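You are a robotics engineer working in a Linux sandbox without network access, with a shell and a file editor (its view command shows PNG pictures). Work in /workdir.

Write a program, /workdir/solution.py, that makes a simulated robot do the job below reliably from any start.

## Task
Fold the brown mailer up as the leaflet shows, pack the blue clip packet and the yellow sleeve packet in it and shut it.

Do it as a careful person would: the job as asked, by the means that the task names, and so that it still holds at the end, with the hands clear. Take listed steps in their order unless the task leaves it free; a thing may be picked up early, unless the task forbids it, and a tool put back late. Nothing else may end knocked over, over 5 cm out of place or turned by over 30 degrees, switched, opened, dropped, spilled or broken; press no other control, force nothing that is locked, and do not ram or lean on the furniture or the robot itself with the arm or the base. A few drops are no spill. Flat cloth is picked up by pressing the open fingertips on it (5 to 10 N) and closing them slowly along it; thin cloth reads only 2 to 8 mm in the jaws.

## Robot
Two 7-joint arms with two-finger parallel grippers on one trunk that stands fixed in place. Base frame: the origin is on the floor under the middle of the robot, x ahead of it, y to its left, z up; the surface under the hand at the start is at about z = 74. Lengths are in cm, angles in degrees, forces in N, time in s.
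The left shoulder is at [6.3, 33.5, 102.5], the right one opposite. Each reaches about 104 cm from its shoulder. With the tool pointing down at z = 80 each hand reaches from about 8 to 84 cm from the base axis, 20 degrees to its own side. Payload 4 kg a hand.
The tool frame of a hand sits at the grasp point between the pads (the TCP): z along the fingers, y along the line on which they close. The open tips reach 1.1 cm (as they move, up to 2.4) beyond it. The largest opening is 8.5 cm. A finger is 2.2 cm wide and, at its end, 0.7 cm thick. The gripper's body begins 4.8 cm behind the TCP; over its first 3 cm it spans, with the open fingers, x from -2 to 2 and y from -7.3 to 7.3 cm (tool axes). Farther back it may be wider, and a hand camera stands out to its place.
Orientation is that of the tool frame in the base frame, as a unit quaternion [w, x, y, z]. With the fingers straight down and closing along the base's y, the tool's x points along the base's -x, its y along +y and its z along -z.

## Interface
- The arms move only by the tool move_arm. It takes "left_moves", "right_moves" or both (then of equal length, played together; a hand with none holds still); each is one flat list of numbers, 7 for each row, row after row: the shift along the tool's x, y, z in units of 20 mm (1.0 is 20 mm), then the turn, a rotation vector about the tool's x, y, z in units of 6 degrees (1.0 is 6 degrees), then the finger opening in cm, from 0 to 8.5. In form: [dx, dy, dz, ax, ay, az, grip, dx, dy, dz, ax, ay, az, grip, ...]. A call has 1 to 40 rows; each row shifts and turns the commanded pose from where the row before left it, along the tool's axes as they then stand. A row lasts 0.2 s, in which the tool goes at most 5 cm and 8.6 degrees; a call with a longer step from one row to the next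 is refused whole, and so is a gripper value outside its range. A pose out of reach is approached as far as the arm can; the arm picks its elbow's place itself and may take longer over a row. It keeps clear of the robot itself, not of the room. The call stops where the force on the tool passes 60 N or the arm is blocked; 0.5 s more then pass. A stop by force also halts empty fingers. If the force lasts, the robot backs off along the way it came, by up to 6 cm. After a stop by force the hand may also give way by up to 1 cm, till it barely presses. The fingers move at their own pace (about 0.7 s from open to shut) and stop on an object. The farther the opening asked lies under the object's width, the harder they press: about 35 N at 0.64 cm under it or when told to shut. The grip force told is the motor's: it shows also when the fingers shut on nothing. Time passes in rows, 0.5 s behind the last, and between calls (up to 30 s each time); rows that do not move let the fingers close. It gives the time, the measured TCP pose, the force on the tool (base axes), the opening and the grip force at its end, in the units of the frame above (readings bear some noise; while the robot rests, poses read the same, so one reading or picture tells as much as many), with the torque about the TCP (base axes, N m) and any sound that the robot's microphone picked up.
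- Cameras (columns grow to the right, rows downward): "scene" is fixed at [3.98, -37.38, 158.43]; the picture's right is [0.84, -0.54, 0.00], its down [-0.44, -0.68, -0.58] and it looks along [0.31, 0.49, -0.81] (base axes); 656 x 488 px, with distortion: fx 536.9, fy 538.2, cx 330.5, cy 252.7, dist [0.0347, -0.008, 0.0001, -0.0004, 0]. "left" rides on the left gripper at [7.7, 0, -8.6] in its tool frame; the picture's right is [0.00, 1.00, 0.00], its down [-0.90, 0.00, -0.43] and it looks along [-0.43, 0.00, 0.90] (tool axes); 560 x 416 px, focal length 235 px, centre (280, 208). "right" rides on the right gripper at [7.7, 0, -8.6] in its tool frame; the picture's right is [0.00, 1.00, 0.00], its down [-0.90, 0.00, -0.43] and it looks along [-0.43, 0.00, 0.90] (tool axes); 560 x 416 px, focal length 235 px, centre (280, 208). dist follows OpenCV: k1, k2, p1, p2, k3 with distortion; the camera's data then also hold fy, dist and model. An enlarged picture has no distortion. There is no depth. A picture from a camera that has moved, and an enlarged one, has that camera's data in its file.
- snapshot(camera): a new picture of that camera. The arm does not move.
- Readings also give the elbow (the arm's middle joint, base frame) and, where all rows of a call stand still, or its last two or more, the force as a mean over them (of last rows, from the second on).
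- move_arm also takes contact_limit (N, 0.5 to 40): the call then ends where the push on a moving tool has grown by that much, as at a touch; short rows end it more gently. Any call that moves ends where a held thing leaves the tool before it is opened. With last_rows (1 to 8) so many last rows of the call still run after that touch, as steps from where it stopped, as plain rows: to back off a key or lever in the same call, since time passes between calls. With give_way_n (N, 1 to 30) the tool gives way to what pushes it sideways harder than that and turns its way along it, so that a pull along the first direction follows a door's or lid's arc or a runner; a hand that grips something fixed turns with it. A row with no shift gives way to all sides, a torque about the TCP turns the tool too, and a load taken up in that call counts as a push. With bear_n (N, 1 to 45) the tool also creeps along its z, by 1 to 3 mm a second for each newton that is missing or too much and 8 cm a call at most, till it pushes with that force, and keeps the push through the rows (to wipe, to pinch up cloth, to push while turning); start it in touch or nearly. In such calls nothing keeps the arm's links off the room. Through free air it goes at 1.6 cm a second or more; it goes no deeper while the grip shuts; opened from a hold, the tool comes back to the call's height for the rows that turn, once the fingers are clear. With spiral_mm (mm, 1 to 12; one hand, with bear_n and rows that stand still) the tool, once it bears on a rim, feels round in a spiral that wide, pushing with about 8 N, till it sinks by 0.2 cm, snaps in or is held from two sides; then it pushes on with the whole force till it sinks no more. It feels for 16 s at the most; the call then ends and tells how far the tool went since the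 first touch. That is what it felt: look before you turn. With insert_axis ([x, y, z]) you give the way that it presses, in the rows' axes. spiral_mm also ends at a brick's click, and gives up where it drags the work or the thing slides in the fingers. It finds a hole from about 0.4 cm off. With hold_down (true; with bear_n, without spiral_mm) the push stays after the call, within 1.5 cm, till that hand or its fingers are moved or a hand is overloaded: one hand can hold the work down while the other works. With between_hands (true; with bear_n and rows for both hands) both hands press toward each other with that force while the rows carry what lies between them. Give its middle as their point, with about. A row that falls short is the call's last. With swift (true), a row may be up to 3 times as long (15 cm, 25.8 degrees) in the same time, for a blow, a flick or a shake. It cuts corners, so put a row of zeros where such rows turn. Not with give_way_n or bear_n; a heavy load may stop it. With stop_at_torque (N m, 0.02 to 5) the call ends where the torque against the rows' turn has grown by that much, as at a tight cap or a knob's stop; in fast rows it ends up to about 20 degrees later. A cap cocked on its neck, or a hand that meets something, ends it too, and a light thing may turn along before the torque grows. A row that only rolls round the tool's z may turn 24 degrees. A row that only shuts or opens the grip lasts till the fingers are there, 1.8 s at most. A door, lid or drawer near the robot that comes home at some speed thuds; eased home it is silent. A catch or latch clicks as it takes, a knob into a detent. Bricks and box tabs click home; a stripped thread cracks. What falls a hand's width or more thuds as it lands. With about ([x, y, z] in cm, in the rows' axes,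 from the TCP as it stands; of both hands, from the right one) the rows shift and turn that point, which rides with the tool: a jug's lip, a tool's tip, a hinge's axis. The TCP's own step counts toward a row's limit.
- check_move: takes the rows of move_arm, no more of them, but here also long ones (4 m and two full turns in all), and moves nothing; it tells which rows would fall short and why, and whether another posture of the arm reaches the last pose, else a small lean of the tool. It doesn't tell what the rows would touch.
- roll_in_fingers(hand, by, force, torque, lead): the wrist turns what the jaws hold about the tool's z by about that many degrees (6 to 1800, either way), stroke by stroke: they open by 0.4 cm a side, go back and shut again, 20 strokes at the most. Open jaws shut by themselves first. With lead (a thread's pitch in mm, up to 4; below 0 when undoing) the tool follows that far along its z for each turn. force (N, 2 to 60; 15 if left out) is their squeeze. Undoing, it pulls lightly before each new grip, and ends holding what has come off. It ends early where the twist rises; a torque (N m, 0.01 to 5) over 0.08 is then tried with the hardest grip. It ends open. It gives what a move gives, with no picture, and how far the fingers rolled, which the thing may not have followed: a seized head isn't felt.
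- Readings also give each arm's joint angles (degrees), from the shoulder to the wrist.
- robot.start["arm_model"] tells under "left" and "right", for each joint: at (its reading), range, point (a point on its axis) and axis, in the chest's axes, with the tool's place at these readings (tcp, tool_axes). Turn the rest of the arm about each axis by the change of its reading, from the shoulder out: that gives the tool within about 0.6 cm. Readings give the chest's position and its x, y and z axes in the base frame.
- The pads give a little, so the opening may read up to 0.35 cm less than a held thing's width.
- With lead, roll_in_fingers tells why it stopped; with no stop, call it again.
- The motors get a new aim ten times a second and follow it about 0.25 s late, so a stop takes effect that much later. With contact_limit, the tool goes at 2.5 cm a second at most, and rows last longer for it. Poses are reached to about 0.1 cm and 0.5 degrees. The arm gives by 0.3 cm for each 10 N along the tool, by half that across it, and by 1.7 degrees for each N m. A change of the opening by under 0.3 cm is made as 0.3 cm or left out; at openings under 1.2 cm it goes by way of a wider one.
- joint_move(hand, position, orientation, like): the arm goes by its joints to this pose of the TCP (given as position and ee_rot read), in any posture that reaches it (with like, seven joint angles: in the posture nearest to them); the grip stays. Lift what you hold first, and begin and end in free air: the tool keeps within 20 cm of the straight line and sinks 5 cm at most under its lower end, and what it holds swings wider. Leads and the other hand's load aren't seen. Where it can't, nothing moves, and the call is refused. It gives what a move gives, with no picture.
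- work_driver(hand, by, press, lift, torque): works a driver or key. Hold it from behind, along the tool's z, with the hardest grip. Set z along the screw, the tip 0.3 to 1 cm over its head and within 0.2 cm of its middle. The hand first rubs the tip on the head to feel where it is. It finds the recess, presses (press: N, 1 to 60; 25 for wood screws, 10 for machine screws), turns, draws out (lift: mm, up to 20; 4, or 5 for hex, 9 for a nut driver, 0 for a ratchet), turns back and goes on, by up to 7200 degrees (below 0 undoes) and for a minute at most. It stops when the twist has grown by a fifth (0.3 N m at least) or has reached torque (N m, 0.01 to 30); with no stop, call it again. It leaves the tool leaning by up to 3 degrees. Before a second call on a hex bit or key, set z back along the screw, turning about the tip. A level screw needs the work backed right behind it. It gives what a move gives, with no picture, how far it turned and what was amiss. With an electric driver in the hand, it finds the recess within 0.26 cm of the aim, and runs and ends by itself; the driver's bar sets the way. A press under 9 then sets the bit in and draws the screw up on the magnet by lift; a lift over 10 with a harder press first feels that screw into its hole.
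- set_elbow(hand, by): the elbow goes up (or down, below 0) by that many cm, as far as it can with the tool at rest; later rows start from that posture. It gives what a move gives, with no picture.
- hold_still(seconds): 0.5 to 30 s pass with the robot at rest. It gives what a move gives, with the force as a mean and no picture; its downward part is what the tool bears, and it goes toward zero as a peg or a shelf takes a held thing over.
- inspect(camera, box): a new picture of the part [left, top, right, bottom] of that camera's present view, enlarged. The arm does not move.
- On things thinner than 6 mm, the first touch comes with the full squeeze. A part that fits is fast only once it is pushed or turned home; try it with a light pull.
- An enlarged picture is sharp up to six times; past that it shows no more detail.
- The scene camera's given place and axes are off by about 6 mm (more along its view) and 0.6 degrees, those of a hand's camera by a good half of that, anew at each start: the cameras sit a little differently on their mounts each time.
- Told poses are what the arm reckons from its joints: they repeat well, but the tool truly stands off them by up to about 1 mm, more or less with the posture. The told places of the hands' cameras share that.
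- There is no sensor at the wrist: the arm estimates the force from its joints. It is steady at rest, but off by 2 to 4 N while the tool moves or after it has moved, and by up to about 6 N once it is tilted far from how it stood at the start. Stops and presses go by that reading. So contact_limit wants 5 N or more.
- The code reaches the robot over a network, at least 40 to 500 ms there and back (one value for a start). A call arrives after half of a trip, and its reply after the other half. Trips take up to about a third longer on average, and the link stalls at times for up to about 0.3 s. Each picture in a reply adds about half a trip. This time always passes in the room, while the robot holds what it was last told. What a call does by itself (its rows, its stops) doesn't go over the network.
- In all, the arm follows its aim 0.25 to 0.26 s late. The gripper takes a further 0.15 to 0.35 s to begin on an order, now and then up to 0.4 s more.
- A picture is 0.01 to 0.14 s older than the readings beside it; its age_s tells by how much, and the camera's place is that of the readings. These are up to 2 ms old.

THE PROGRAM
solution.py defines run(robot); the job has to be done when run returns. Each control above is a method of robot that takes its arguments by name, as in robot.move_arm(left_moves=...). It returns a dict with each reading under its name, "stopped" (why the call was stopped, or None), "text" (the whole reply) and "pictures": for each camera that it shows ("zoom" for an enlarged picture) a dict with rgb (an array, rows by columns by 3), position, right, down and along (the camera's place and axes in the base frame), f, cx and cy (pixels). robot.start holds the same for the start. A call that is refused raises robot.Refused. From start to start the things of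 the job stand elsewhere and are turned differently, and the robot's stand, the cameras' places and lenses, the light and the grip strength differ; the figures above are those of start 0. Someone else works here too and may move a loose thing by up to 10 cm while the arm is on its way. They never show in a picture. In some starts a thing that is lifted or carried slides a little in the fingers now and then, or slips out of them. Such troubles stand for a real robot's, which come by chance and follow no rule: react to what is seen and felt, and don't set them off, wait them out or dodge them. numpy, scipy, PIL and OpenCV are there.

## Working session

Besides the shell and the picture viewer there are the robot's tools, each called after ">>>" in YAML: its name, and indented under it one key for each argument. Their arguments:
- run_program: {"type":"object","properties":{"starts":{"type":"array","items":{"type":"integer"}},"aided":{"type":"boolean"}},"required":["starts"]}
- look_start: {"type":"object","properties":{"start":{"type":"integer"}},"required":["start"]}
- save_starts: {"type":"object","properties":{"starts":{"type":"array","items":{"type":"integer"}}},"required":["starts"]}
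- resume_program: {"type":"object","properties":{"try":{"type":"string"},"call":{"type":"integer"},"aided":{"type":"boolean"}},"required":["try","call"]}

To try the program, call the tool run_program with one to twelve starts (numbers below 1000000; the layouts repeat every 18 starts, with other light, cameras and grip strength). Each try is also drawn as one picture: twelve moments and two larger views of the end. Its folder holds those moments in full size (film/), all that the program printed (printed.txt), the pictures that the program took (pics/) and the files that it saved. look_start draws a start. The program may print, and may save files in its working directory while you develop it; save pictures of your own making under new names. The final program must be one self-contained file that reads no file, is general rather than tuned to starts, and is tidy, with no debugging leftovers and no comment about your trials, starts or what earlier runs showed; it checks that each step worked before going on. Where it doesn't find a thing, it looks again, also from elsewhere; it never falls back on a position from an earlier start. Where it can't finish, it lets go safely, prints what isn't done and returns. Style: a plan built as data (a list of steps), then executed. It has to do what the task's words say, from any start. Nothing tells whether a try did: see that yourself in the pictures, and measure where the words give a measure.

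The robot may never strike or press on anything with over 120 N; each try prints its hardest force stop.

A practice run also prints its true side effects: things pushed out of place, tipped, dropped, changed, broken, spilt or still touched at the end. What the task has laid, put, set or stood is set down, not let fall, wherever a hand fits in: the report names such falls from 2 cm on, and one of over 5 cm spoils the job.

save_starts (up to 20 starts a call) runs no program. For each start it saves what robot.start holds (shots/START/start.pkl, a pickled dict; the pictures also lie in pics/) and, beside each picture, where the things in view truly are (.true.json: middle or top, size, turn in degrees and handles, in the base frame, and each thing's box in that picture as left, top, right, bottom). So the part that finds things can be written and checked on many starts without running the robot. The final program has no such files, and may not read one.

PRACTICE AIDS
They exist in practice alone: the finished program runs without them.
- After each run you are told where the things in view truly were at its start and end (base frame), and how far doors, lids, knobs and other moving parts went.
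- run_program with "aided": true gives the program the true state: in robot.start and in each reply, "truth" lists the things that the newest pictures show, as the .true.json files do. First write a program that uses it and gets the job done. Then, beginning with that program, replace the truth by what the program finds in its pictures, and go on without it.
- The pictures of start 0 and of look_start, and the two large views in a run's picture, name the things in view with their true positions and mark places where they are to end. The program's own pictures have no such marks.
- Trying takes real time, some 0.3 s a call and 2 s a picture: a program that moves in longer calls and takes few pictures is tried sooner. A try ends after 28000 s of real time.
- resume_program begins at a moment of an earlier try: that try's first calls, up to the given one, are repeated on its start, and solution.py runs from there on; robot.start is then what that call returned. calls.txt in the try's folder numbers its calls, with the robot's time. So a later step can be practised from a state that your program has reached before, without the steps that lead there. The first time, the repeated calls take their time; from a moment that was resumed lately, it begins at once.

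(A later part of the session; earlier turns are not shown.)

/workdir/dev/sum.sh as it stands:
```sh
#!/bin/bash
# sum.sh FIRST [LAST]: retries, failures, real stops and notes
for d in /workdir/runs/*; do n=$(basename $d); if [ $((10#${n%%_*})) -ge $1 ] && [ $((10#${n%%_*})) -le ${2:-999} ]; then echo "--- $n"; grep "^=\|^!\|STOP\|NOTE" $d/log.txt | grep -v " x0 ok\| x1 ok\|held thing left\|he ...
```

```bash
cd /workdir; cat dev/overlay.py | head -150; sed -n 320,326p runs/063_start64/calls.txt | cut -c1-400; grep -c "held thing left" runs/06[13]*/log.txt; grep -h "held thing left" runs/06[13]*/log.txt | sed -E 's/^[0-9]+ move t[0-9]+ ([lr])[0-9]+ .*\((left|right) hand\).*/\1 \2/' | sort | uniq -c
```

```text
# ===== development overlay =====
import pickle, base64, json
np.set_printoptions(precision=2, suppress=True, linewidth=170)
TN={'front':'front wall','back':'back wall','lid':'lid','flap':'tuck flap'}
for _s in SIDES:
    for _a,_b in (('front ear','front ear'),('back ear','back ear'),('wing','lid wing'),('outer','outer wall'),('top','wall top'),('inner','inner wall')): TN[f'{_s} {_a}']=f'{_s} {_b}'
def _ab(n): return n[:2].upper() if ' ' not in n else ''.join(w[0] for w in n.split())
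def _f(v,n=1): return '('+','.join(f'{x:.{n}f}' for x in v)+')'
class DEV: recent={}; q=0; n=0; T={}; seen={}; log=None; job=None; step=''; shots=[]; k=0
def _truth(r):
    t=r.get('truth') if hasattr(r,'get') else None
    if t:
        DEV.seen={x['name']:x for x in (t['things'] if isinstance(t,dict) else t)}; DEV.T.update(DEV.seen); DEV.recent.update(DEV.seen)
def _angles(T): return {c:T['brown mailer '+n]['now'] for c,n in TN.items() if 'brown mailer '+n in T}
def _astr(a): return ' '.join(f'{_ab(c)}={v:.0f}' for c,v in a.items() if abs(v)>=1.5)
def _frame(T,angles):
    A=[];B=[]; F=folded(angles)
    for c in CREASES:
        n='brown mailer '+TN[c]
        if n in T and (c in('front','back') or 'outer' in c or (c in ('lid','flap') and abs(angles['back'])<2) or (c[-3:] in('top','ner') and abs(angles[c.split()[0]+' outer'])<2)):
            R,t=F[PANELS[c].parent]; A.append((R@[*PANELS[c].hinge,.14]+t)[:2]); B.append(T[n]['pivot'][:2])
    m=T.get('brown mailer')
    if m: A.append([0,0]); B.append(m['centre'][:2])
    if not A: return None
    A=np.array(A,float);B=np.array(B,float); a=A-A.mean(0); b=B-B.mean(0)
    ys=[np.degrees(np.arctan2(T[n]['axis'][1]*s,T[n]['axis'][0]*s)) for n,s in(('brown mailer left outer wall',1),('brown mailer right outer wall',-1)) if n in T]
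    ys+=[np.degrees(np.arctan2(-T[n]['axis'][0]*s,T[n]['axis'][1]*s)) for n,s in(('brown mailer front wall',1),('brown mailer back wall',-1)) if n in T]
    w=(a*a).sum(); y0=np.mean(ys) if ys else wrapped(m['yaw']+90,180) if m else 0
    yaw=np.degrees(np.arctan2((a[:,0]*b[:,1]-a[:,1]*b[:,0]).sum()+100*sin(y0),(a*b).sum()+100*cos(y0)))
    o=B.mean(0)-rot(Z,yaw)[:2,:2]@A.mean(0); return Frame(o[0],o[1],yaw)
_PIV={'wing':15.88,'front ear':-8.15,'back ear':8.15}
def _complete(T,belief):
    "true pose and angles; creases that are not listed are inferred from the pivots of what hangs on them"
    from scipy.optimize import least_squares
    A=dict(belief); A.update(_angles(T)); known=set(_angles(T)); f=_frame(T,A)
    if f is None: return None,A,known
    anc=set()
    for c in known:
        while PANELS[c].parent!='base': c=PANELS[c].parent; anc.add(c)
    free=[c for c in anc-known if c in('front','back','lid') or 'outer' in c]
    def res(x):
        B=dict(A); B.update(zip(free,x[3:])); F=folded(B); fr=Frame(*x[:3]); r=[]
        for c in known:
            R,t=F[PANELS[c].parent]; h=np.array([*PANELS[c].hinge,.14]); h[0]=_PIV.get(c.split(' ',1)[-1],h[0]); e=T['brown mailer '+TN[c]]
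            r+=list(fr.to_base(R@h+t)-e['pivot'])+list(5*(fr.axes@R@PANELS[c].axis-e['axis']))
        if 'brown mailer' in T: r+=list(x[:2]-T['brown mailer']['centre'][:2])
        return np.r_[r,(x[3:]-[A[c] for c in free])*1e-4]
    r=least_squares(res,[f.x,f.y,f.yaw]+[A[c] for c in free]); A.update(zip(free,r.x[3:])); return Frame(*r.x[:3]),A,known|set(free)
_call=Link.call
def _logged(self,control,**k):
    DEV.n+=1; r=_call(self,control,**k); _truth(r); job=DEV.job; m=job.mailer
    o=f"{DEV.n} {control[:4]} t{self.readings['time']:.0f}"
    for h in job.hands.values():
        if h.name+'_moves' in k or k.get('hand')==h.name:
            p=m.pose_from_base(h.measured()); o+=f" {h.name[0]}{len(k.get(h.name+'_moves',[]))//7} {_f(p.tip,2)} F{_f(m.axes.T@h.reading('force'),0)} w{h.reading('grip_width'):.1f}/{h.reading('grip_force'):.0f} q{_f(h.reading('joint angles')[3::2]+h.reading('joint angles')[6:],0)} s{h.elbow_swing:.0f}"
    if control=='move_arm' and DEV.seen:
        t=DEV.seen.get('brown mailer')
        if t: o+=f" M{_f(m.from_base(np.array(t['centre']))[:2])}y{wrapped(t['yaw']+90-m.yaw,180):.0f}"+(f"t{t['tilt']}" if t['tilt'] else '')
        o+=' '+_astr(_angles(DEV.seen))
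        if 'pack' in DEV.step: o+=''.join(f" {n[0]}{_f(m.from_base(np.array(t['centre'])))}y{wrapped(t['yaw']-m.yaw,180):.0f}t{t['tilt']}" for n,t in DEV.seen.items() if 'packet' in n)
    odd=[l for l in r.get('text','').split('\n') if l and not l.startswith(('time','left_','right_','chest','left joints','right joints','stops so far'))]
    if control not in('snapshot','inspect'): o+=(' STOP '+r['stopped'][:110] if r.get('stopped') else ' NOTE '+' / '.join(odd)[:200] if odd else '')
    DEV.log.write(o+'\n'); DEV.log.flush()
    for name,pic in (r.get('pictures') or {}).items():
        DEV.shots.append(dict(n=DEV.n,cam=k.get('camera'),pic={a:b for a,b in pic.items() if a!='rgb'},truth=DEV.seen,step=DEV.step,
            hands={s:(lambda p:(p.tip,p.axes,p.grip))(h.measured()) for s,h in job.hands.items()},belief=(m.x,m.y,m.yaw,dict(m.angles))))
        cv2.imwrite(f'shot_{DEV.n:03d}.png',pic['rgb'][...,::-1])
    return r
Link.call=_logged
import time as _time
def _note(t): DEV.log and (DEV.log.write(t+'\n'),DEV.log.flush())
def _wrap_eyes(name):
    old=getattr(Eyes,name)
    def new(s,*a):
        if DEV.log is None: return old(s,*a)
        DEV.recent={}; t=_time.process_time(); b=s.mailer.copy(); ok=old(s,*a); m=s.mailer; T=DEV.recent or DEV.seen
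        o=f"{name} {ok} {_time.process_time()-t:.1f}s d{_f([*b.from_base(m.origin)[:2],m.yaw-b.yaw])}"; bad=not ok
        if name=='calibrate': o+=' '+' '.join(_f(v,2) for v in s.mounts.values())
        if name in('track','check','calibrate') : o+=f" q{DEV.q:.2f}"
        f,A,known=_complete(T,m.angles) if T else (None,0,0)
        if f:
            e=[*f.from_base(m.origin)[:2],m.yaw-f.yaw]; d={c:m.angles[c]-A[c] for c in known if abs(m.angles[c]-A[c])>(12 if c[-3:] in('ear','top','ner') else 3.5)}
            o+=f" err{_f(e,2)} {_astr(d)}"; bad|=name!='search' and (max(abs(e[0]),abs(e[1]))>(.35 if 'cameras' in DEV.job.achieved else 1) or bool(d))
        _note(('! ' if bad else '~ ')+f'@{DEV.n} '+o); return ok
    setattr(Eyes,name,new)
for _n in('search','check','track','calibrate'): _wrap_eyes(_n)
_agree=agreement
def agreement(v,m): r=_agree(v,m); DEV.q=r[1]; return r
_pin_=packet_in; _slide=slide_of
def packet_in(v,c,s):
    p=_pin_(v,c,s); t=DEV.seen.get('blue clip packet' if c=='blue' else 'yellow sleeve packet')
    _note(f"~ {c} {p and _f([p.x,p.y,p.yaw,p.z])}"+(f" true {t['centre']} {t['yaw']} t{t['tilt']}" if t else '')); return p
def slide_of(v,c,p,a):
    r=_slide(v,c,p,a); t=DEV.seen.get('blue clip packet' if c=='blue' else 'yellow sleeve packet')
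    _note(f"{'!' if r is None or (abs(r)>[.4,.4,5]).any() else '~'} slide {c} {r}"+(f" true {(np.array(t['centre'])-p-[0,0,.85])@a} t{t['tilt']}" if t else '')); return r
_crowd=crowding
def crowding(j,v,c):
    r=_crowd(j,v,c)
    if r: _note(f'! crowding {c} {r:.2f}')
    return r
_intray=Eyes.in_tray
def _in_tray(s,c):
    r=_intray(s,c)
    if r is not None: _note(f"~ tray {c} u{np.percentile(r[:,0],[1,99])} v{np.percentile(r[:,1],[1,99])}")
    return r
Eyes.in_tray=_in_tray
_print=print
def print(*a,**k): _print(*a,**k); _note('! '+' '.join(map(str,a)))
def _state(job,i):
    m=job.mailer; fr=lambda f:f and (f.x,f.y,f.yaw,f.z)
    return dict(i=i,n=DEV.n,m=(m.x,m.y,m.yaw,dict(m.angles)),site=(job.site.near,job.site.far,fr(job.site.board)),packets={c:fr(p) for c,p in job.packets.items()},ach=set(job.achieved),
        grips={s:h.target.grip for s,h in job.hands.items()},T=DEV.T,eyes={k:v for k,v in vars(job.eyes).items() if k in('mounts','tints')})
def _restore(job,s):
    m=job.mailer; m.x,m.y,m.yaw,m.angles=s['m']; job.site.near,job.site.far,b=s['site']; job.site.board=b and Frame(*b)
    job.packets={c:Frame(*p) for c,p in s['packets'].items()}; job.achieved=s['ach']; DEV.T=s['T']; DEV.n=s['n']; vars(job.eyes).update(s['eyes'])
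    return s['i']
_carry=carry_out; _plan=build_plan; _Job=Job
def Job(robot):
    DEV.log=open('log.txt','w'); job=DEV.job=_Job(robot); DEV.i=0
    if CONFIG.get('state'): DEV.i=_restore(job,pickle.loads(base64.b64decode(CONFIG['state'])))
    _truth(robot.start); return job
def build_plan(): return _plan()[DEV.i:CONFIG.get('until')]
DEV.depth=0
def carry_out(job,step):
    top=DEV.depth==0; DEV.depth+=1
    if top: pickle.dump(_state(job,DEV.i),open(f'state_{DEV.i:02d}.pkl','wb')); DEV.log.write(f'## {DEV.i} {step.name} @{DEV.n}\n')
    n0=DEV.n; tries=[0]
    def act(j):
        tries[0]+=1; DEV.step=step.name; DEV.log.write(f'# try {tries[0]} {step.name} at {_f([j.mailer.x,j.mailer.y,j.mailer.yaw])} {_astr(j.mailer.angles)}\n'); step.act(j)
    try: ok=_carry(job,step._replace(act=act,tries=min(step.tries,CONFIG.get('tries',9))))
    finally: pickle.dump(DEV.shots,open('shots.pkl','wb')); DEV.depth-=1
    m=job.mailer; DEV.log.write(f"= {DEV.i if top else '+'} {step.name} @{n0} x{tries[0]} {'ok' if ok else 'FAILED'} t{job.link.readings['time']:.0f} {_f([m.x,m.y,m.yaw])} {_astr(m.angles)}\n"); DEV.log.flush()
    if top:
        DEV.i+=1
        if ok: pickle.dump(_state(job,DEV.i),open(f'state_{DEV.i:02d}.pkl','wb'))
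    return ok
320 674.1 s move_arm
321 674.3 s snapshot
322 679.2 s move_arm
323 680.1 s move_arm
324 685.0 s move_arm
325 686.9 s move_arm
326 688.0 s move_arm
runs/061_start54/log.txt:2
runs/061_start55/log.txt:9
runs/061_start56/log.txt:2
runs/061_start58/log.txt:5
runs/061_start59/log.txt:4
runs/061_start60/log.txt:6
runs/061_start62/log.txt:6
runs/061_start64/log.txt:7
runs/061_start66/log.txt:7
runs/061_start67/log.txt:5
runs/061_start69/log.txt:7
runs/061_start71/log.txt:10
runs/063_start54/log.txt:7
runs/063_start56/log.txt:8
runs/063_start62/log.txt:7
runs/063_start64/log.txt:21
runs/063_start67/log.txt:4
runs/063_start71/log.txt:8
runs/063_start72/log.txt:7
runs/063_start75/log.txt:6
runs/063_start79/log.txt:7
runs/063_start83/log.txt:9
     79 l left
      3 r left
     72 r right
```

```bash
cd /workdir; for d in runs/061* runs/063*; do awk -v d=$d '/^# try/{step=$0; sub(/ at \(.*/,"",step)} /held thing left/{ s=$0; h=substr($4,1,1); m=(s ~ /\(left hand\)/)?"l":"r"; if (h!=m) print d, step, $1, $4, $5, $6}' $d/log.txt; done
```

```text
runs/061_start60 # try 3 shut the lid 381 r6 (-3.62,-0.69,13.22) F(1,2,-1)
runs/063_start54 # try 1 shut the lid 350 r1 (-2.83,-0.56,7.43) F(-1,-1,1)
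runs/063_start64 # try 1 shut the lid 322 r18 (15.31,-0.42,17.80) F(2,-2,0)
```

```bash
cd /workdir; cat src/4c_eyes.py; for d in runs/063*; do echo "-- $d"; grep -E "^~ tray|crowding|slide|Could not|^= 15" $d/log.txt | cut -c1-130 | head -14; done
```

```text
# ---------------------------------------------------------------------------------------------------
# Fitting the packets and their board to pictures

COMPASS = np.array([(cos(angle), sin(angle)) for angle in range(0, 360, 15)])


def corners(box):
    return np.array([(u, v, z) for z in (0, box.height) for u, v in rectangle(box.length / 2, box.width / 2)])


def coloured(view, colour):
    """The pixels that have a packet's colour, specks aside."""
    mask = (view.warmth < -0.28 if colour == 'blue'
            else (view.warmth > 0.4) & (view.greenness > 0.17 + 0.25 * view.warmth))
    _, patches, sizes, _ = cv2.connectedComponentsWithStats(mask.astype(np.uint8) * view.clear, connectivity=4)
    areas = np.append(0, sizes[1:, cv2.CC_STAT_AREA])
    return np.argwhere(areas[patches] > max(4, 0.03 * areas.max()))[:, ::-1]


def fit_corners(view, pixels, placed, guesses):
    """Fits the outline of a box to coloured pixels. Glare may take pixels away, but none may lie outside."""
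    extremes = pixels[(pixels @ COMPASS.T).argmax(0)]
    free = map_coordinates(view.clear, (extremes + 3 * COMPASS).T[::-1], order=0) > 0

    def misses(numbers):
        excess = (view.project(placed(numbers)) @ COMPASS.T).max(0) - dots(extremes, COMPASS) - 0.5
        return np.where(excess > 0, free * np.log1p(abs(excess)), excess)

    best = min((least_squares(misses, guess) for guess in guesses), key=lambda fit: fit.cost)
    return best.x, np.sqrt(2 * best.cost / len(COMPASS)) if free.mean() > 0.6 else np.inf


def packet_in(view, colour, support):
    """Where a packet lies, if the view shows it. `support` gives the height of what is under a place."""
    pixels = coloured(view, colour)
    places = view.on_level(pixels, TABLE + 2.5)
    on_table = (abs(places[:, 0] - 48) < 38) & (abs(places[:, 1]) < 52)
    middle = np.median(places[on_table], axis=0) if on_table.any() else np.full(3, np.inf)
    pixels = pixels[np.linalg.norm(places - middle, axis=1) < 9.5]
    if len(pixels) < 40:
        return None
    level, guesses = support(middle), [(*middle[:2], yaw) for yaw in (0, 45, 90, 135)]
    numbers, _ = fit_corners(view, pixels, lambda at: Frame(*at, level).to_base(corners(PACKETS[colour])), guesses)
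    return Frame(*numbers, level)


def slide_of(view, colour, place, axes):
    """How far a held packet has slid along and up from its place in the fingers, and how far it has tipped."""
    pixels = coloured(view, colour)
    pixels = pixels[np.linalg.norm(view.on_level(pixels, place[2] + 1.7) - place, axis=1) < 8]
    if len(pixels) < 400:
        return None

    def placed(numbers):
        along, up, tipped = numbers
        return place + (corners(PACKETS[colour]) @ rot(Y, tipped).T + [along, 0, up]) @ axes.T

    numbers, misfit = fit_corners(view, pixels, placed, [np.zeros(3)])
    return numbers if misfit < 4 else None


def board_in(view, near, mailer):
    """The board is a patch of its own size that differs from the table all round it."""
    differs = np.clip((abs(view.warmth) - 0.15) / 0.1, -1, 1) * view.clear * (1 - Shape(mailer).silhouette(view))
    grid = np.mgrid[-9.5:10:1.0, -13:14:1.0, BOARD.height:BOARD.height + 1].reshape(3, -1).T
    inside = np.all(abs(grid[:, :2]) < [BOARD.length / 2 + 0.1, BOARD.width / 2 + 0.1], axis=1)
    board, share = best_frame([view], [differs], grid, np.where(inside, 1, -1), Frame(near.x, near.y), 14, 90)
    return board if share > 0.55 else None


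# ---------------------------------------------------------------------------------------------------
# The cameras

class Eyes:
    """Takes pictures and keeps the mailer up to date with them."""

    def __init__(self, link, hands, mailer, site):
        self.link, self.hands, self.mailer, self.site = link, hands, mailer, site
        self.mounts = {side: np.zeros(6) for side in SIDES}
        self.views = []

    def view(self, camera):
        picture = self.link.call('snapshot', camera=camera)['pictures'][camera]
        hidden = [sphere for side, hand in self.hands.items() if side != camera for sphere in arm_spheres(hand)]
        return View(picture, camera, self.mounts.get(camera, np.zeros(6)), hidden)

    def view_of_mailer(self, camera):
        view = self.view(camera)
        if self.site.board:
            view.disregard(self.site.board.to_base(corners(BOARD._replace(length=17, width=24, height=2.5))))
        return view

    def adopt(self, mailer):
        self.mailer.put_at(mailer)
        self.mailer.angles.update(mailer.angles)

    def search(self, cameras):
        """Looks for the mailer all over the table. Tells whether it was found."""
        views = [self.view_of_mailer(camera) for camera in cameras]
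        mailer = refine(views, located(views, Mailer(45, 14, 0, self.mailer.angles), 28, 180), {})
        found = agreement(views, mailer)[1] > 0.6
        if found:
            self.mailer.put_at(mailer)
        return found

    def check(self, camera):
        """Tells whether one camera shows the mailer about where it is taken to be, and corrects its place."""
        views = [self.view_of_mailer(camera)]
        mailer = refine(views, self.mailer, leeway_of(self.mailer))
        there = (agreement(views, mailer)[1] > 0.7 and mailer.distance(self.mailer) < 2.5
                 and abs(mailer.yaw - self.mailer.yaw) < 8)
        if there:
            self.adopt(mailer)
        return there

    def track(self, expected):
        """Fits the mailer to both hands' pictures. Its creases may have reached the expected angles or not."""
        views = self.views = [self.view_of_mailer(side) for side in SIDES]
        angles = self.mailer.angles
        guesses = [self.mailer.copy({crease: angles[crease] + share * (angle - angles[crease])
                                     for crease, angle in expected.items()})
                   for share in ((1, 0.5, 0) if expected else (0,))]

        def best_of(mailers):
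            return max(((*agreement(views, mailer), mailer) for mailer in mailers), key=lambda fit: fit[0])[1:]

        share, mailer = best_of(fitted(views, guess, expected) for guess in guesses)
        if share < 0.82:
            moved = [fitted(views, located(views, guess, 14, 45), expected) for guess in guesses]
            share, mailer = best_of([mailer, *moved])
        if share < 0.88:
            share, mailer = best_of([refine(views, mailer, leeway_of(mailer, expected), dict(self.mounts))])
        if share < 0.82:
            share, mailer = best_of([mailer, fitted(views, mailer, CREASES)])
        if share > 0.7:
            self.adopt(mailer)
        return share > 0.7

    def calibrate(self, earlier=()):
        """Fits the flat blank to both hands' pictures, and with it how the cameras sit on their mounts.

        Earlier views add to the fit. Up to two of them are left out if they disagree with the rest.
        """
        self.views, mounts = [self.view_of_mailer(side) for side in SIDES], dict(self.mounts)
        mailer, earlier = located(self.views, self.mailer, 14, 45), list(earlier)
        for _ in range(3):
            mailer = refine(self.views + earlier, mailer, {}, mounts, reaches=(12, 8, 5, 3, 3, 2, 2, 2))
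            shares = [agreement([view], mailer)[1] for view in earlier + self.views]
            if min(shares) > 0.85:
                self.mounts = mounts
                self.adopt(mailer)
                return True
            if earlier:
                del earlier[np.argmin(shares[:len(earlier)])]
        return False

    def in_tray(self, colour):
        """Where the last pictures show a packet's colour through the opening of the tray; None if they hardly do."""
        area, places = 0, []
        for view in self.views:
            pixels = coloured(view, colour)
            passing = view.on_level(pixels, TABLE + 6)
            inside = np.all(abs(self.mailer.from_base(passing)[:, :2]) < [5.2, 8.2], axis=1)
            area += np.sum((np.linalg.norm(passing[inside] - view.eye, axis=1) / view.f) ** 2)
            places.append(self.mailer.from_base(view.on_level(pixels[inside], TABLE + CARD + PACKETS[colour].height)))
        return np.vstack(places) if area > 4 else None
-- runs/063_start54
! slide blue [-0.04 -0.45  0.35] true [-0.16  0.01 -0.16] t0
~ tray blue u[-4.04  4.28] v[0.02 5.96]
~ slide yellow [ 0.05 -0.33 -1.74] true [-0.12  0.02 -0.09] t0
~ tray yellow u[-3.97  4.12] v[-5.94  0.48]
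= 15 shut the lid @337 x1 ok t800 (36.8,27.1,11.6) FR=91 BA=92 LI=88 FL=87 lfe=101 lbe=83 lw=125 lo=91 lt=99 li=89 rfe=80 rbe=79 r
-- runs/063_start56
! Could not pack the blue packet this time: the right hand lost what it held
! crowding blue 4.63
! crowding blue 0.09
~ slide blue [ 0.06 -0.3   0.09] true [-0.1  -0.05 -0.  ] t0
~ tray blue u[-3.99  4.24] v[-0.22  5.49]
! slide yellow [ 0.12 -0.42 -1.15] true [ 0.08 -0.11 -0.13] t0
~ tray yellow u[-3.96  3.89] v[-5.67 -0.25]
= 15 shut the lid @346 x1 ok t701 (42.9,20.3,6.9) FR=91 BA=91 LI=95 FL=80 lfe=85 lbe=85 lw=115 lo=88 lt=88 li=89 rfe=85 rbe=85 rw=
-- runs/063_start62
~ slide blue [-0.15 -0.07  1.53] true [-0.13  0.    0.01] t0
~ tray blue u[-3.64  4.65] v[-0.08  5.4 ]
~ slide yellow [0.07 0.16 1.27] true [0.19 0.03 0.17] t0
~ tray yellow u[-3.58  4.34] v[-5.8  -0.32]
= 15 shut the lid @309 x1 ok t688 (43.1,20.5,6.9) FR=91 BA=91 LI=86 FL=89 lfe=87 lbe=86 lw=120 lo=90 lt=89 li=89 rfe=84 rbe=84 rw=
-- runs/063_start64
~ slide blue [-0.01 -0.2  -0.25] true [-0.11 -0.07  0.06] t0
~ tray blue u[-4.14  4.11] v[-0.35  5.53]
~ slide yellow [-0.2  -0.2   0.08] true [-0.2  -0.04  0.02] t0
~ tray yellow u[-4.17  3.77] v[-5.92 -0.4 ]
! Could not shut the lid this time: the left hand stopped: it fell short
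! Could not fold the left wing this time: the mailer is not where it was
! Could not make room for the lid this time: the right hand stopped: it fell short
! Could not make room for the lid this time: the right hand stopped: it fell short
! Could not make room for the lid this time: the right hand stopped: it fell short
! Could not make room for the lid this time: the right hand stopped: it fell short
! Could not make room for the lid this time: the right hand stopped: it fell short
! Could not make room for the lid this time: the right hand stopped: it fell short
! Could not make room for the lid this time: the right hand stopped: it fell short
! Could not make room for the lid this time: the right hand stopped: it fell short
-- runs/063_start67
~ slide blue [ 0.02 -0.14  0.17] true [-0.14 -0.07  0.11] t0
~ tray blue u[-4.06  4.27] v[-0.28  5.46]
~ slide yellow [ 0.16 -0.39 -1.67] true [ 0.02 -0.01 -0.01] t0
~ tray yellow u[-3.78  4.09] v[-5.72 -0.43]
= 15 shut the lid @303 x1 ok t647 (48.7,16.3,5.7) FR=90 BA=92 LI=95 FL=80 lfe=84 lbe=85 lw=125 lo=90 lt=94 li=88 rfe=84 rbe=84 rw=
-- runs/063_start71
~ slide blue [ 0.06 -0.09  1.9 ] true [-0.06 -0.06  0.09] t1
~ tray blue u[-3.99  4.3 ] v[-0.1   5.51]
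~ slide yellow [-0.03 -0.1   0.14] true [-0.05  0.01  0.09] t0
~ tray yellow u[-3.73  4.35] v[-5.77 -0.  ]
= 15 shut the lid @330 x1 ok t681 (40.1,24.8,7.7) FR=91 BA=91 LI=95 FL=87 lfe=84 lbe=84 lw=75 lo=89 lt=88 li=90 rfe=84 rbe=84 rw=1
-- runs/063_start72
~ slide blue [ 0.04 -0.38 -0.5 ] true [-0.19  0.06 -0.07] t0
~ tray blue u[-4.18  4.1 ] v[-0.33  5.54]
! Could not pack the yellow packet this time: something is in the way of the yellow packet
! slide yellow [ 0.1  -0.52 -2.91] true [-0.15 -0.02 -0.2 ] t0
~ tray yellow u[-3.81  4.25] v[-5.83 -0.56]
= 15 shut the lid @337 x1 ok t698 (37.1,26.1,10.9) FR=91 BA=91 LI=95 FL=80 lfe=85 lbe=85 lw=75 lo=89 lt=92 li=86 rfe=85 rbe=85 rw=
-- runs/063_start75
~ slide blue [-0.03 -0.01  2.79] true [ 0.01 -0.06 -0.13] t0
~ tray blue u[-4.    4.26] v[-0.25  5.67]
~ slide yellow [-0.12 -0.02  1.19] true [-0.   -0.04 -0.03] t0
~ tray yellow u[-3.45  4.72] v[-5.86 -0.07]
= 15 shut the lid @304 x1 ok t744 (36.8,26.5,12.2) FR=90 BA=91 LI=92 FL=84 lfe=83 lbe=84 lw=125 lo=89 lt=96 li=86 rfe=101 rbe=101 
-- runs/063_start79
! crowding blue -1.92
~ slide blue [-0.07 -0.39  3.46] true [ 0.03 -0.04 -0.46] t0
~ tray blue u[-3.97  4.38] v[-0.38  5.54]
~ slide yellow [-0.12 -0.27  0.24] true [-0.1   0.08 -0.23] t0
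~ tray yellow u[-3.57  4.38] v[-5.77 -0.42]
= 15 shut the lid @334 x1 ok t689 (53.7,12.4,-2.6) FR=90 BA=91 LI=95 FL=80 lfe=84 lbe=84 lw=75 lo=90 lt=91 li=86 rfe=83 rbe=84 rw=
-- runs/063_start83
~ slide blue [-0.02 -0.38 -1.22] true [-0.15 -0.01  0.01] t0
~ tray blue u[-4.03  4.33] v[-0.3   5.54]
~ slide yellow [-0.27 -0.34 -2.73] true [-0.23 -0.03 -0.09] t0
~ tray yellow u[-3.45  4.64] v[-5.55 -0.05]
= 15 shut the lid @316 x1 ok t829 (44.9,18.0,4.1) FR=90 BA=91 LI=95 FL=90 lfe=84 lbe=84 lw=75 lo=90 lt=94 li=77 rfe=83 rbe=98 rw=1
```

```bash
cd /workdir; sed -n '/## 13 pack/,/^= 13/p' runs/063_start56/log.txt | cut -c1-260 | sed 's/ FR=.* \(b(\)/ \1/' | head -60; sed -n '/## 15 shut/,$p' runs/063_start67/log.txt | cut -c1-200 | sed -n 14,32p; W=170 dev/sum.sh 63 63 | grep -v "^! @\|^! slide" | grep -v -A0 "xxxx" | awk '/^--- 063_start64/{skip=1;next} /^---/{skip=0} !skip'
```

```text
## 13 pack the blue packet @280
= + make room for the lid @280 x0 ok t552 (42.7,20.1,7.1) FR=91 BA=89 LI=-36 FL=52 lfe=85 lbe=85 lw=101 lo=88 lt=90 li=89 rfe=85 rbe=84 rw=100 ro=89 rt=88 ri=91
# try 1 pack the blue packet at (42.7,20.1,7.1) FR=91 BA=89 LI=-36 FL=52 lfe=85 lbe=85 lw=101 lo=88 lt=90 li=89 rfe=85 rbe=84 rw=100 ro=89 rt=88 ri=91
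281 move t558 r10 (1.37,-46.52,8.73) F(1,1,-0) w7.6/0 q(103,48,118) s23 M(0.1,-0.1)y-0 b(1.1,-46.3,2.2)y-33t0 y(6.1,-38.8,2.2)y-33t0
282 snap t558
~ blue (49.7,-25.6,-26.3,75.4) true [49.5, -25.7, 76.2] 154.0 t0
283 move t561 r4 (1.26,-46.22,2.06) F(1,0,1) w7.6/0 q(106,39,113) s22 M(0.1,-0.1)y-0 b(1.1,-46.3,2.2)y-33t0 y(6.1,-38.8,2.2)y-33t0
284 move t564 r7 (1.28,-46.25,1.94) F(0,-0,0) w5.0/20 q(106,40,114) s21 M(0.1,-0.1)y-0 b(1.2,-46.2,2.3)y-33t0 y(6.1,-38.8,2.2)y-33t0
285 move t564 r2 (1.29,-46.24,4.55) F(-0,-0,-1) w5.0/20 q(105,43,116) s22 M(0.1,-0.1)y-0 b(1.2,-46.2,4.9)y-33t0 y(6.1,-38.8,2.2)y-33t0
286 move t568 r15 (-2.19,-13.94,8.10) F(1,1,-0) w5.0/20 q(84,60,114) s31 M(0.1,-0.1)y-0 b(-2.3,-14.1,8.4)y-0t0 y(6.1,-38.8,2.2)y-33t0
287 snap t568
~ @287 check True 0.1s d(-0.0,-0.1,0.2) q1.00 err(-0.09,0.02,0.07) 
288 move t570 r6 (-2.19,-6.99,8.01) F(0,0,1) w4.3/0 q(72,66,112) s33 M(0.1,-0.1)y-0 b(-2.1,-11.9,0.8)y-0t0 y(5.9,-38.7,2.2)y-33t0 STOP stopped in row 3 (right hand): the held thing le
! Could not pack the blue packet this time: the right hand lost what it held
289 move t570 l2 (-2.16,16.28,25.60) F(-1,1,-1) w8.5/0 q(114,60,24) s29 M(0.1,-0.1)y-0 b(-2.1,-11.9,0.8)y-0t0 y(5.9,-38.7,2.2)y-33t0
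290 move t572 r3 (-2.21,-6.95,8.02) F(1,0,1) w5.8/0 q(73,65,112) s32 M(0.1,-0.1)y-0 b(-2.1,-11.9,0.8)y-0t0 y(5.9,-38.7,2.2)y-33t0
291 move t574 r7 (-2.22,-6.96,22.05) F(2,1,-0) w5.8/0 q(60,83,117) s33 M(0.1,-0.1)y-0 b(-2.1,-11.9,0.8)y-0t0 y(5.9,-38.7,2.2)y-33t0
292 move t576 r6 (2.28,-17.32,26.82) F(2,-1,0) w8.5/0 q(93,44,144) s44 M(0.1,-0.1)y-0 LI=-38 FL=53 lfe=90 lbe=90 lw=100 lo=90 lt=94 li=85 rbe=89 rw=100 rt=92 ri=88 b(-2.1,-11.9,0.8)y-0t0 y(5.9,-38.7,2.2)y-33t0
293 snap t576
294 snap t576
~ @294 track True 1.5s d(0.0,0.1,-0.1) q0.90 err(-0.05,0.09,-0.06) 
= + make room for the lid @294 x0 ok t576 (42.7,20.1,7.2) FR=91 BA=89 LI=-37 FL=52 lfe=85 lbe=84 lw=101 lo=88 lt=90 li=90 rfe=85 rbe=83 rw=100 ro=91 rt=89 ri=91
# try 2 pack the blue packet at (42.7,20.1,7.2) FR=91 BA=89 LI=-37 FL=52 lfe=85 lbe=84 lw=101 lo=88 lt=90 li=90 rfe=85 rbe=83 rw=100 ro=91 rt=89 ri=91
295 move t579 r8 (-2.33,-7.06,7.36) F(1,1,1) w7.7/0 q(73,61,86) s21 M(0.1,-0.1)y-0 b(-2.1,-11.9,0.8)y-0t0 y(6.0,-38.8,2.2)y-33t0
296 snap t579
~ blue (42.1,8.2,7.3,74.0) true [42.1, 8.0, 74.8] -173.0 t0
297 move t581 r6 (-2.13,-11.71,7.46) F(1,0,-0) w7.7/0 q(81,58,116) s27 M(0.1,-0.1)y-0 b(-2.1,-11.9,0.8)y-0t0 y(6.0,-38.8,2.2)y-33t0
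298 snap t581
~ blue (42.1,8.2,6.7,74.0) true [42.1, 8.0, 74.8] -173.0 t0
! crowding blue 4.63
299 move t583 r3 (-2.11,-11.77,7.19) F(-0,-0,-1) w2.0/0 q(81,60,116) s27 M(0.1,-0.1)y-0 b(-2.1,-11.9,0.8)y-0t0 y(6.0,-38.8,2.2)y-33t0
300 move t585 r3 (-2.14,-11.76,2.09) F(-0,1,2) w2.0/0 q(83,53,114) s27 M(0.1,-0.1)y-0 b(-2.1,-11.9,0.8)y-0t0 y(6.0,-38.8,2.2)y-33t0
301 move t586 r3 (-2.13,-11.72,2.06) F(-1,0,7) w2.0/0 q(83,53,114) s27 M(0.1,-0.1)y-0 b(-2.1,-11.9,0.8)y-0t0 y(6.0,-38.8,2.2)y-33t0
302 move t589 r10 (-2.14,-17.15,1.69) F(1,3,7) w2.0/0 q(91,48,116) s26 M(0.1,-0.1)y-0 b(-2.2,-16.4,0.8)y-0t0 y(6.0,-38.8,2.2)y-33t0
303 move t590 r2 (-2.15,-17.37,7.35) F(0,-0,1) w2.0/0 q(89,56,118) s27 M(0.1,-0.1)y-0 b(-2.2,-16.5,0.8)y-0t0 y(6.0,-38.8,2.2)y-33t0
304 move t592 r4 (-2.28,-17.58,6.99) F(1,1,0) w7.6/0 q(89,55,117) s27 M(0.1,-0.1)y-0 b(-2.2,-16.5,0.8)y-0t0 y(6.0,-38.8,2.2)y-33t0
305 snap t592
~ blue (42.7,3.7,7.0,74.0) true [42.6, 3.5, 74.8] -173.0 t0
! crowding blue 0.09
306 move t593 r3 (-2.07,-16.30,7.20) F(1,1,1) w2.0/0 q(88,56,118) s27 M(0.1,-0.1)y-0 b(-2.2,-16.5,0.8)y-0t0 y(6.0,-38.8,2.2)y-33t0
307 move t596 r3 (-2.11,-16.25,2.03) F(1,1,0) w2.0/0 q(90,50,116) s27 M(0.1,-0.1)y-0 b(-2.2,-16.5,0.8)y-0t0 y(6.0,-38.8,2.2)y-33t0
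308 move t597 r3 (-2.07,-16.26,1.69) F(-1,-3,11) w2.0/0 q(90,50,115) s27 M(0.1,-0.1)y-0 b(-2.2,-16.5,0.8)y-0t0 y(6.0,-38.8,2.2)y-33t0
309 move t598 r2 (-1.96,-17.17,1.69) F(1,4,7) w2.0/0 q(91,49,116) s27 M(0.1,-0.1)y-0 b(-2.1,-17.2,0.8)y-0t0 y(6.0,-38.8,2.2)y-33t0
310 move t599 r2 (-2.11,-17.41,7.30) F(0,0,-1) w2.0/0 q(89,56,118) s27 M(0.1,-0.1)y-0 b(-2.1,-17.3,0.8)y-0t0 y(6.0,-38.8,2.2)y-33t0
311 move t600 r4 (-2.33,-17.59,6.92) F(0,1,0) w7.7/0 q(90,54,117) s27 M(0.1,-0.1)y-0 b(-2.1,-17.3,0.8)y-0t0 y(6.0,-38.8,2.2)y-33t0
312 snap t600
~ blue (42.8,2.8,6.8,74.0) true [42.8, 2.7, 74.8] -173.0 t0
313 move t603 r4 (-2.05,-17.21,0.66) F(1,1,-0) w7.7/0 q(91,47,114) s26 M(0.1,-0.1)y-0 b(-2.1,-17.3,0.8)y-0t0 y(6.0,-38.8,2.2)y-33t0
314 move t606 r7 (-2.01,-17.19,0.41) F(1,1,-0) w5.0/20 q(91,48,115) s27 M(0.1,-0.1)y-0 b(-2.1,-17.3,0.9)y-0t0 y(6.0,-38.8,2.2)y-33t0
315 move t607 r2 (-2.05,-17.22,3.03) F(0,1,-1) w5.0/20 q(90,51,116) s27 M(0.1,-0.1)y-0 b(-2.2,-17.3,3.5)y-0t0 y(6.0,-38.8,2.2)y-33t0
316 move t608 r4 (-2.17,-14.00,8.04) F(0,-0,0) w5.0/20 q(84,59,117) s28 M(0.1,-0.1)y-0 b(-2.3,-14.0,8.5)y-0t0 y(6.0,-38.8,2.2)y-33t0
317 snap t608
~ @317 check True 0.1s d(0.0,-0.1,-0.0) q0.97 err(-0.06,0.01,0.11) 
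318 move t610 r6 (0.05,-0.04,8.00) F(0,1,-1) w5.0/20 q(52,74,117) s32 M(0.1,-0.0)y-0 b(-0.1,-0.1,8.5)y-0t0 y(6.0,-38.6,2.2)y-33t0
319 snap t610
~ slide blue [ 0.06 -0.3   0.09] true [-0.1  -0.05 -0.  ] t0
320 snap t610
~ @320 check True 0.1s d(0.1,-0.0,0.1) q0.97 err(-0.01,-0.01,0.25) 
321 move t612 r2 (0.09,1.83,8.00) F(1,-0,-1) w5.0/20 q(63,60,117) s34 M(0.0,0.0)y-0 b(0.0,1.6,8.5)y1t11 y(5.8,-38.6,2.2)y-33t0
322 move t615 r5 (0.09,2.98,2.09) F(1,1,0) w5.0/20 q(63,55,116) s34 M(0.0,0.0)y-0 b(-0.0,2.8,2.1)y-0t11 y(5.8,-38.6,2.2)y-33t0
309 move t607 r18 (14.59,-0.41,18.16) F(3,2,-1) w4.6/0 q(41,66,50) s36 M(-0.1,-0.1)y0 FR=90 BA=90 LI=-38 FL=53 lfe=90 lbe=90 lw=100 lo=90 lt=94 li=85 rw=100 rt=92
310 move t612 r21 (-1.81,-0.49,12.84) F(0,1,3) w4.6/0 q(71,59,24) s24 M(-0.1,-0.1)y0 FR=90 BA=91 LI=42 FL=72 lfe=90 lbe=90 lw=100 lo=90 lt=94 li=85 rw=100 rt=92
311 move t613 r3 (-2.01,-0.48,11.31) F(-2,1,3) w4.1/2 q(70,59,23) s23 M(-0.1,-0.1)y0 FR=90 BA=91 LI=46 FL=90 lfe=90 lbe=90 lw=100 lo=90 lt=94 li=85 rw=100 rt=92
312 move t614 r2 (-1.37,-0.49,10.84) F(-3,1,5) w3.5/3 q(73,56,20) s22 M(-0.1,-0.1)y0 FR=90 BA=90 LI=47 FL=111 lfe=90 lbe=90 lw=100 lo=90 lt=94 li=85 rw=100 rt=92
313 move t616 r2 (-1.95,-0.51,9.73) F(-2,3,3) w3.8/2 q(79,50,14) s19 M(0.0,-0.2)y0 FR=90 BA=90 LI=56 FL=108 lfe=90 lbe=90 lw=100 lo=90 lt=94 li=85 rw=100 rt=92
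314 move t617 r2 (-2.25,-0.50,8.68) F(-2,1,4) w4.2/2 q(84,44,7) s15 M(0.0,-0.2)y0 FR=90 LI=63 FL=107 lfe=90 lbe=90 lw=100 lo=90 lt=94 li=85 rfe=89 rw=100 rt=92
315 move t619 r2 (-2.39,-0.49,7.76) F(-2,0,2) w4.6/1 q(85,43,5) s14 M(0.0,-0.2)y0 FR=90 LI=70 FL=102 lfe=90 lbe=90 lw=100 lo=90 lt=94 li=85 rfe=89 rw=100 rt=92
316 move t620 r1 (-3.18,-0.50,7.59) F(1,1,0) w6.0/0 q(82,46,10) s17 M(0.0,-0.2)y0 FR=90 LI=70 FL=102 lfe=90 lbe=90 lw=100 lo=90 lt=94 li=85 rfe=89 rw=100 rt=92
317 move t621 r3 (-4.73,-0.49,7.81) F(1,-1,3) w8.1/1 q(74,55,21) s24 M(0.0,-0.2)y0 FR=90 LI=70 FL=103 lfe=90 lbe=90 lw=100 lo=90 lt=94 li=85 rfe=89 rw=100 rt=92
318 move t623 r2 (-5.55,-0.50,7.37) F(2,-1,3) w8.5/0 q(69,61,26) s28 M(0.0,-0.2)y0 FR=89 LI=77 FL=100 lfe=90 lbe=90 lw=100 lo=90 lt=94 li=85 rfe=89 rw=100 rt=92
319 move t624 r2 (-5.73,-0.46,6.31) F(1,-1,4) w8.5/0 q(65,64,29) s30 M(0.0,-0.2)y0 FR=89 LI=90 FL=90 lfe=90 lbe=90 lw=100 lo=90 lt=94 li=85 rfe=89 rw=100 rt=92
320 hold t634
321 move t635 r2 (-5.80,-0.52,7.19) F(1,-1,0) w8.5/0 q(64,66,29) s30 M(0.0,-0.2)y0 FR=89 LI=91 FL=89 lfe=90 lbe=90 lw=100 lo=90 lt=94 li=85 rfe=89 rw=100 rt=92
322 move t638 r6 (-5.68,-14.47,18.13) F(0,1,1) w8.5/0 q(79,70,38) s27 M(0.0,-0.2)y0 FR=89 BA=91 LI=91 FL=89 lfe=90 lbe=90 lw=100 lo=90 lt=94 li=85 rfe=89 rt=92
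323 move t641 r13 (2.42,-17.28,26.94) F(4,1,0) w8.5/0 q(86,54,134) s63 M(0.0,-0.2)y0 FR=89 BA=91 LI=91 FL=89 lfe=90 lbe=90 lw=100 lo=90 lt=94 li=85 rw=100 rt=92
324 move t642 l2 (0.05,9.51,6.24) F(-1,-1,3) w6.9/0 q(112,34,-88) s13 M(0.0,-0.2)y0 FR=89 BA=91 LI=90 FL=89 lfe=90 lbe=90 lw=100 lo=90 lt=94 li=86 rw=100 rt=92 STOP stopped in row 2 (left hand): the h
325 move t643 l1 (0.10,9.55,8.00) F(-0,-1,-0) w7.0/0 q(111,36,-88) s12 M(0.0,-0.2)y0 FR=89 BA=91 LI=90 FL=89 lfe=90 lbe=90 lw=100 lo=90 lt=94 li=86 rw=100 rt=92
326 move t644 l4 (0.14,9.58,18.97) F(-1,-2,0) w6.9/0 q(103,55,-90) s9 M(0.0,-0.2)y0 FR=89 BA=91 LI=90 FL=89 lfe=90 lbe=90 lw=100 lo=90 lt=94 li=86 rw=100 rt=92
327 move t647 l13 (-2.15,16.37,25.52) F(1,-3,1) w8.4/0 q(109,58,24) s22 M(0.0,-0.2)y0 LI=90 lfe=90 lbe=90 lw=100 lo=90 lt=94 li=86 rbe=90 rw=100 ro=90 rt=92 ri=87
--- 063_start54
= 2 make room for the front wall @16 x2 ok t63 (32.2,19.9,27.0) 
! The mailer is folded, packed and shut.
--- 063_start56
! Could not pack the blue packet this time: the right hand lost what it held
! crowding blue 4.63
! crowding blue 0.09
= 13 pack the blue packet @280 x2 ok t620 (42.8,20.1,7.0) FR=91 BA=89 LI=-36 FL=52 lfe=85 lbe=84 lw=101 lo=88 lt=90 li=90 rfe=85 rbe=84 rw=100 ro=89 rt=88 ri=91
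! The mailer is folded, packed and shut.
--- 063_start62
! The mailer is folded, packed and shut.
--- 063_start67
! The mailer is folded, packed and shut.
--- 063_start71
= 2 make room for the front wall @15 x2 ok t54 (31.5,15.8,24.5) 
! The mailer is folded, packed and shut.
--- 063_start72
! Could not pack the yellow packet this time: something is in the way of the yellow packet
= 14 pack the yellow packet @306 x2 ok t644 (37.0,26.2,11.0) FR=91 BA=90 LI=-40 FL=52 lfe=86 lbe=85 lw=103 lo=90 lt=91 li=86 rfe=84 rbe=83 rw=101 ro=89 rt=90 ri=91
! The mailer is folded, packed and shut.
--- 063_start75
! The mailer is folded, packed and shut.
--- 063_start79
! crowding blue -1.92
! The mailer is folded, packed and shut.
--- 063_start83
= + fold the right wing @316 x3 ok t773 (44.8,18.1,4.0) FR=91 BA=91 LI=-38 FL=53 lfe=85 lbe=85 lw=103 lo=91 lt=93 li=78 rfe=84 rbe=97 rw=100 ro=89 rt=95 ri=86
! The mailer is folded, packed and shut.
```

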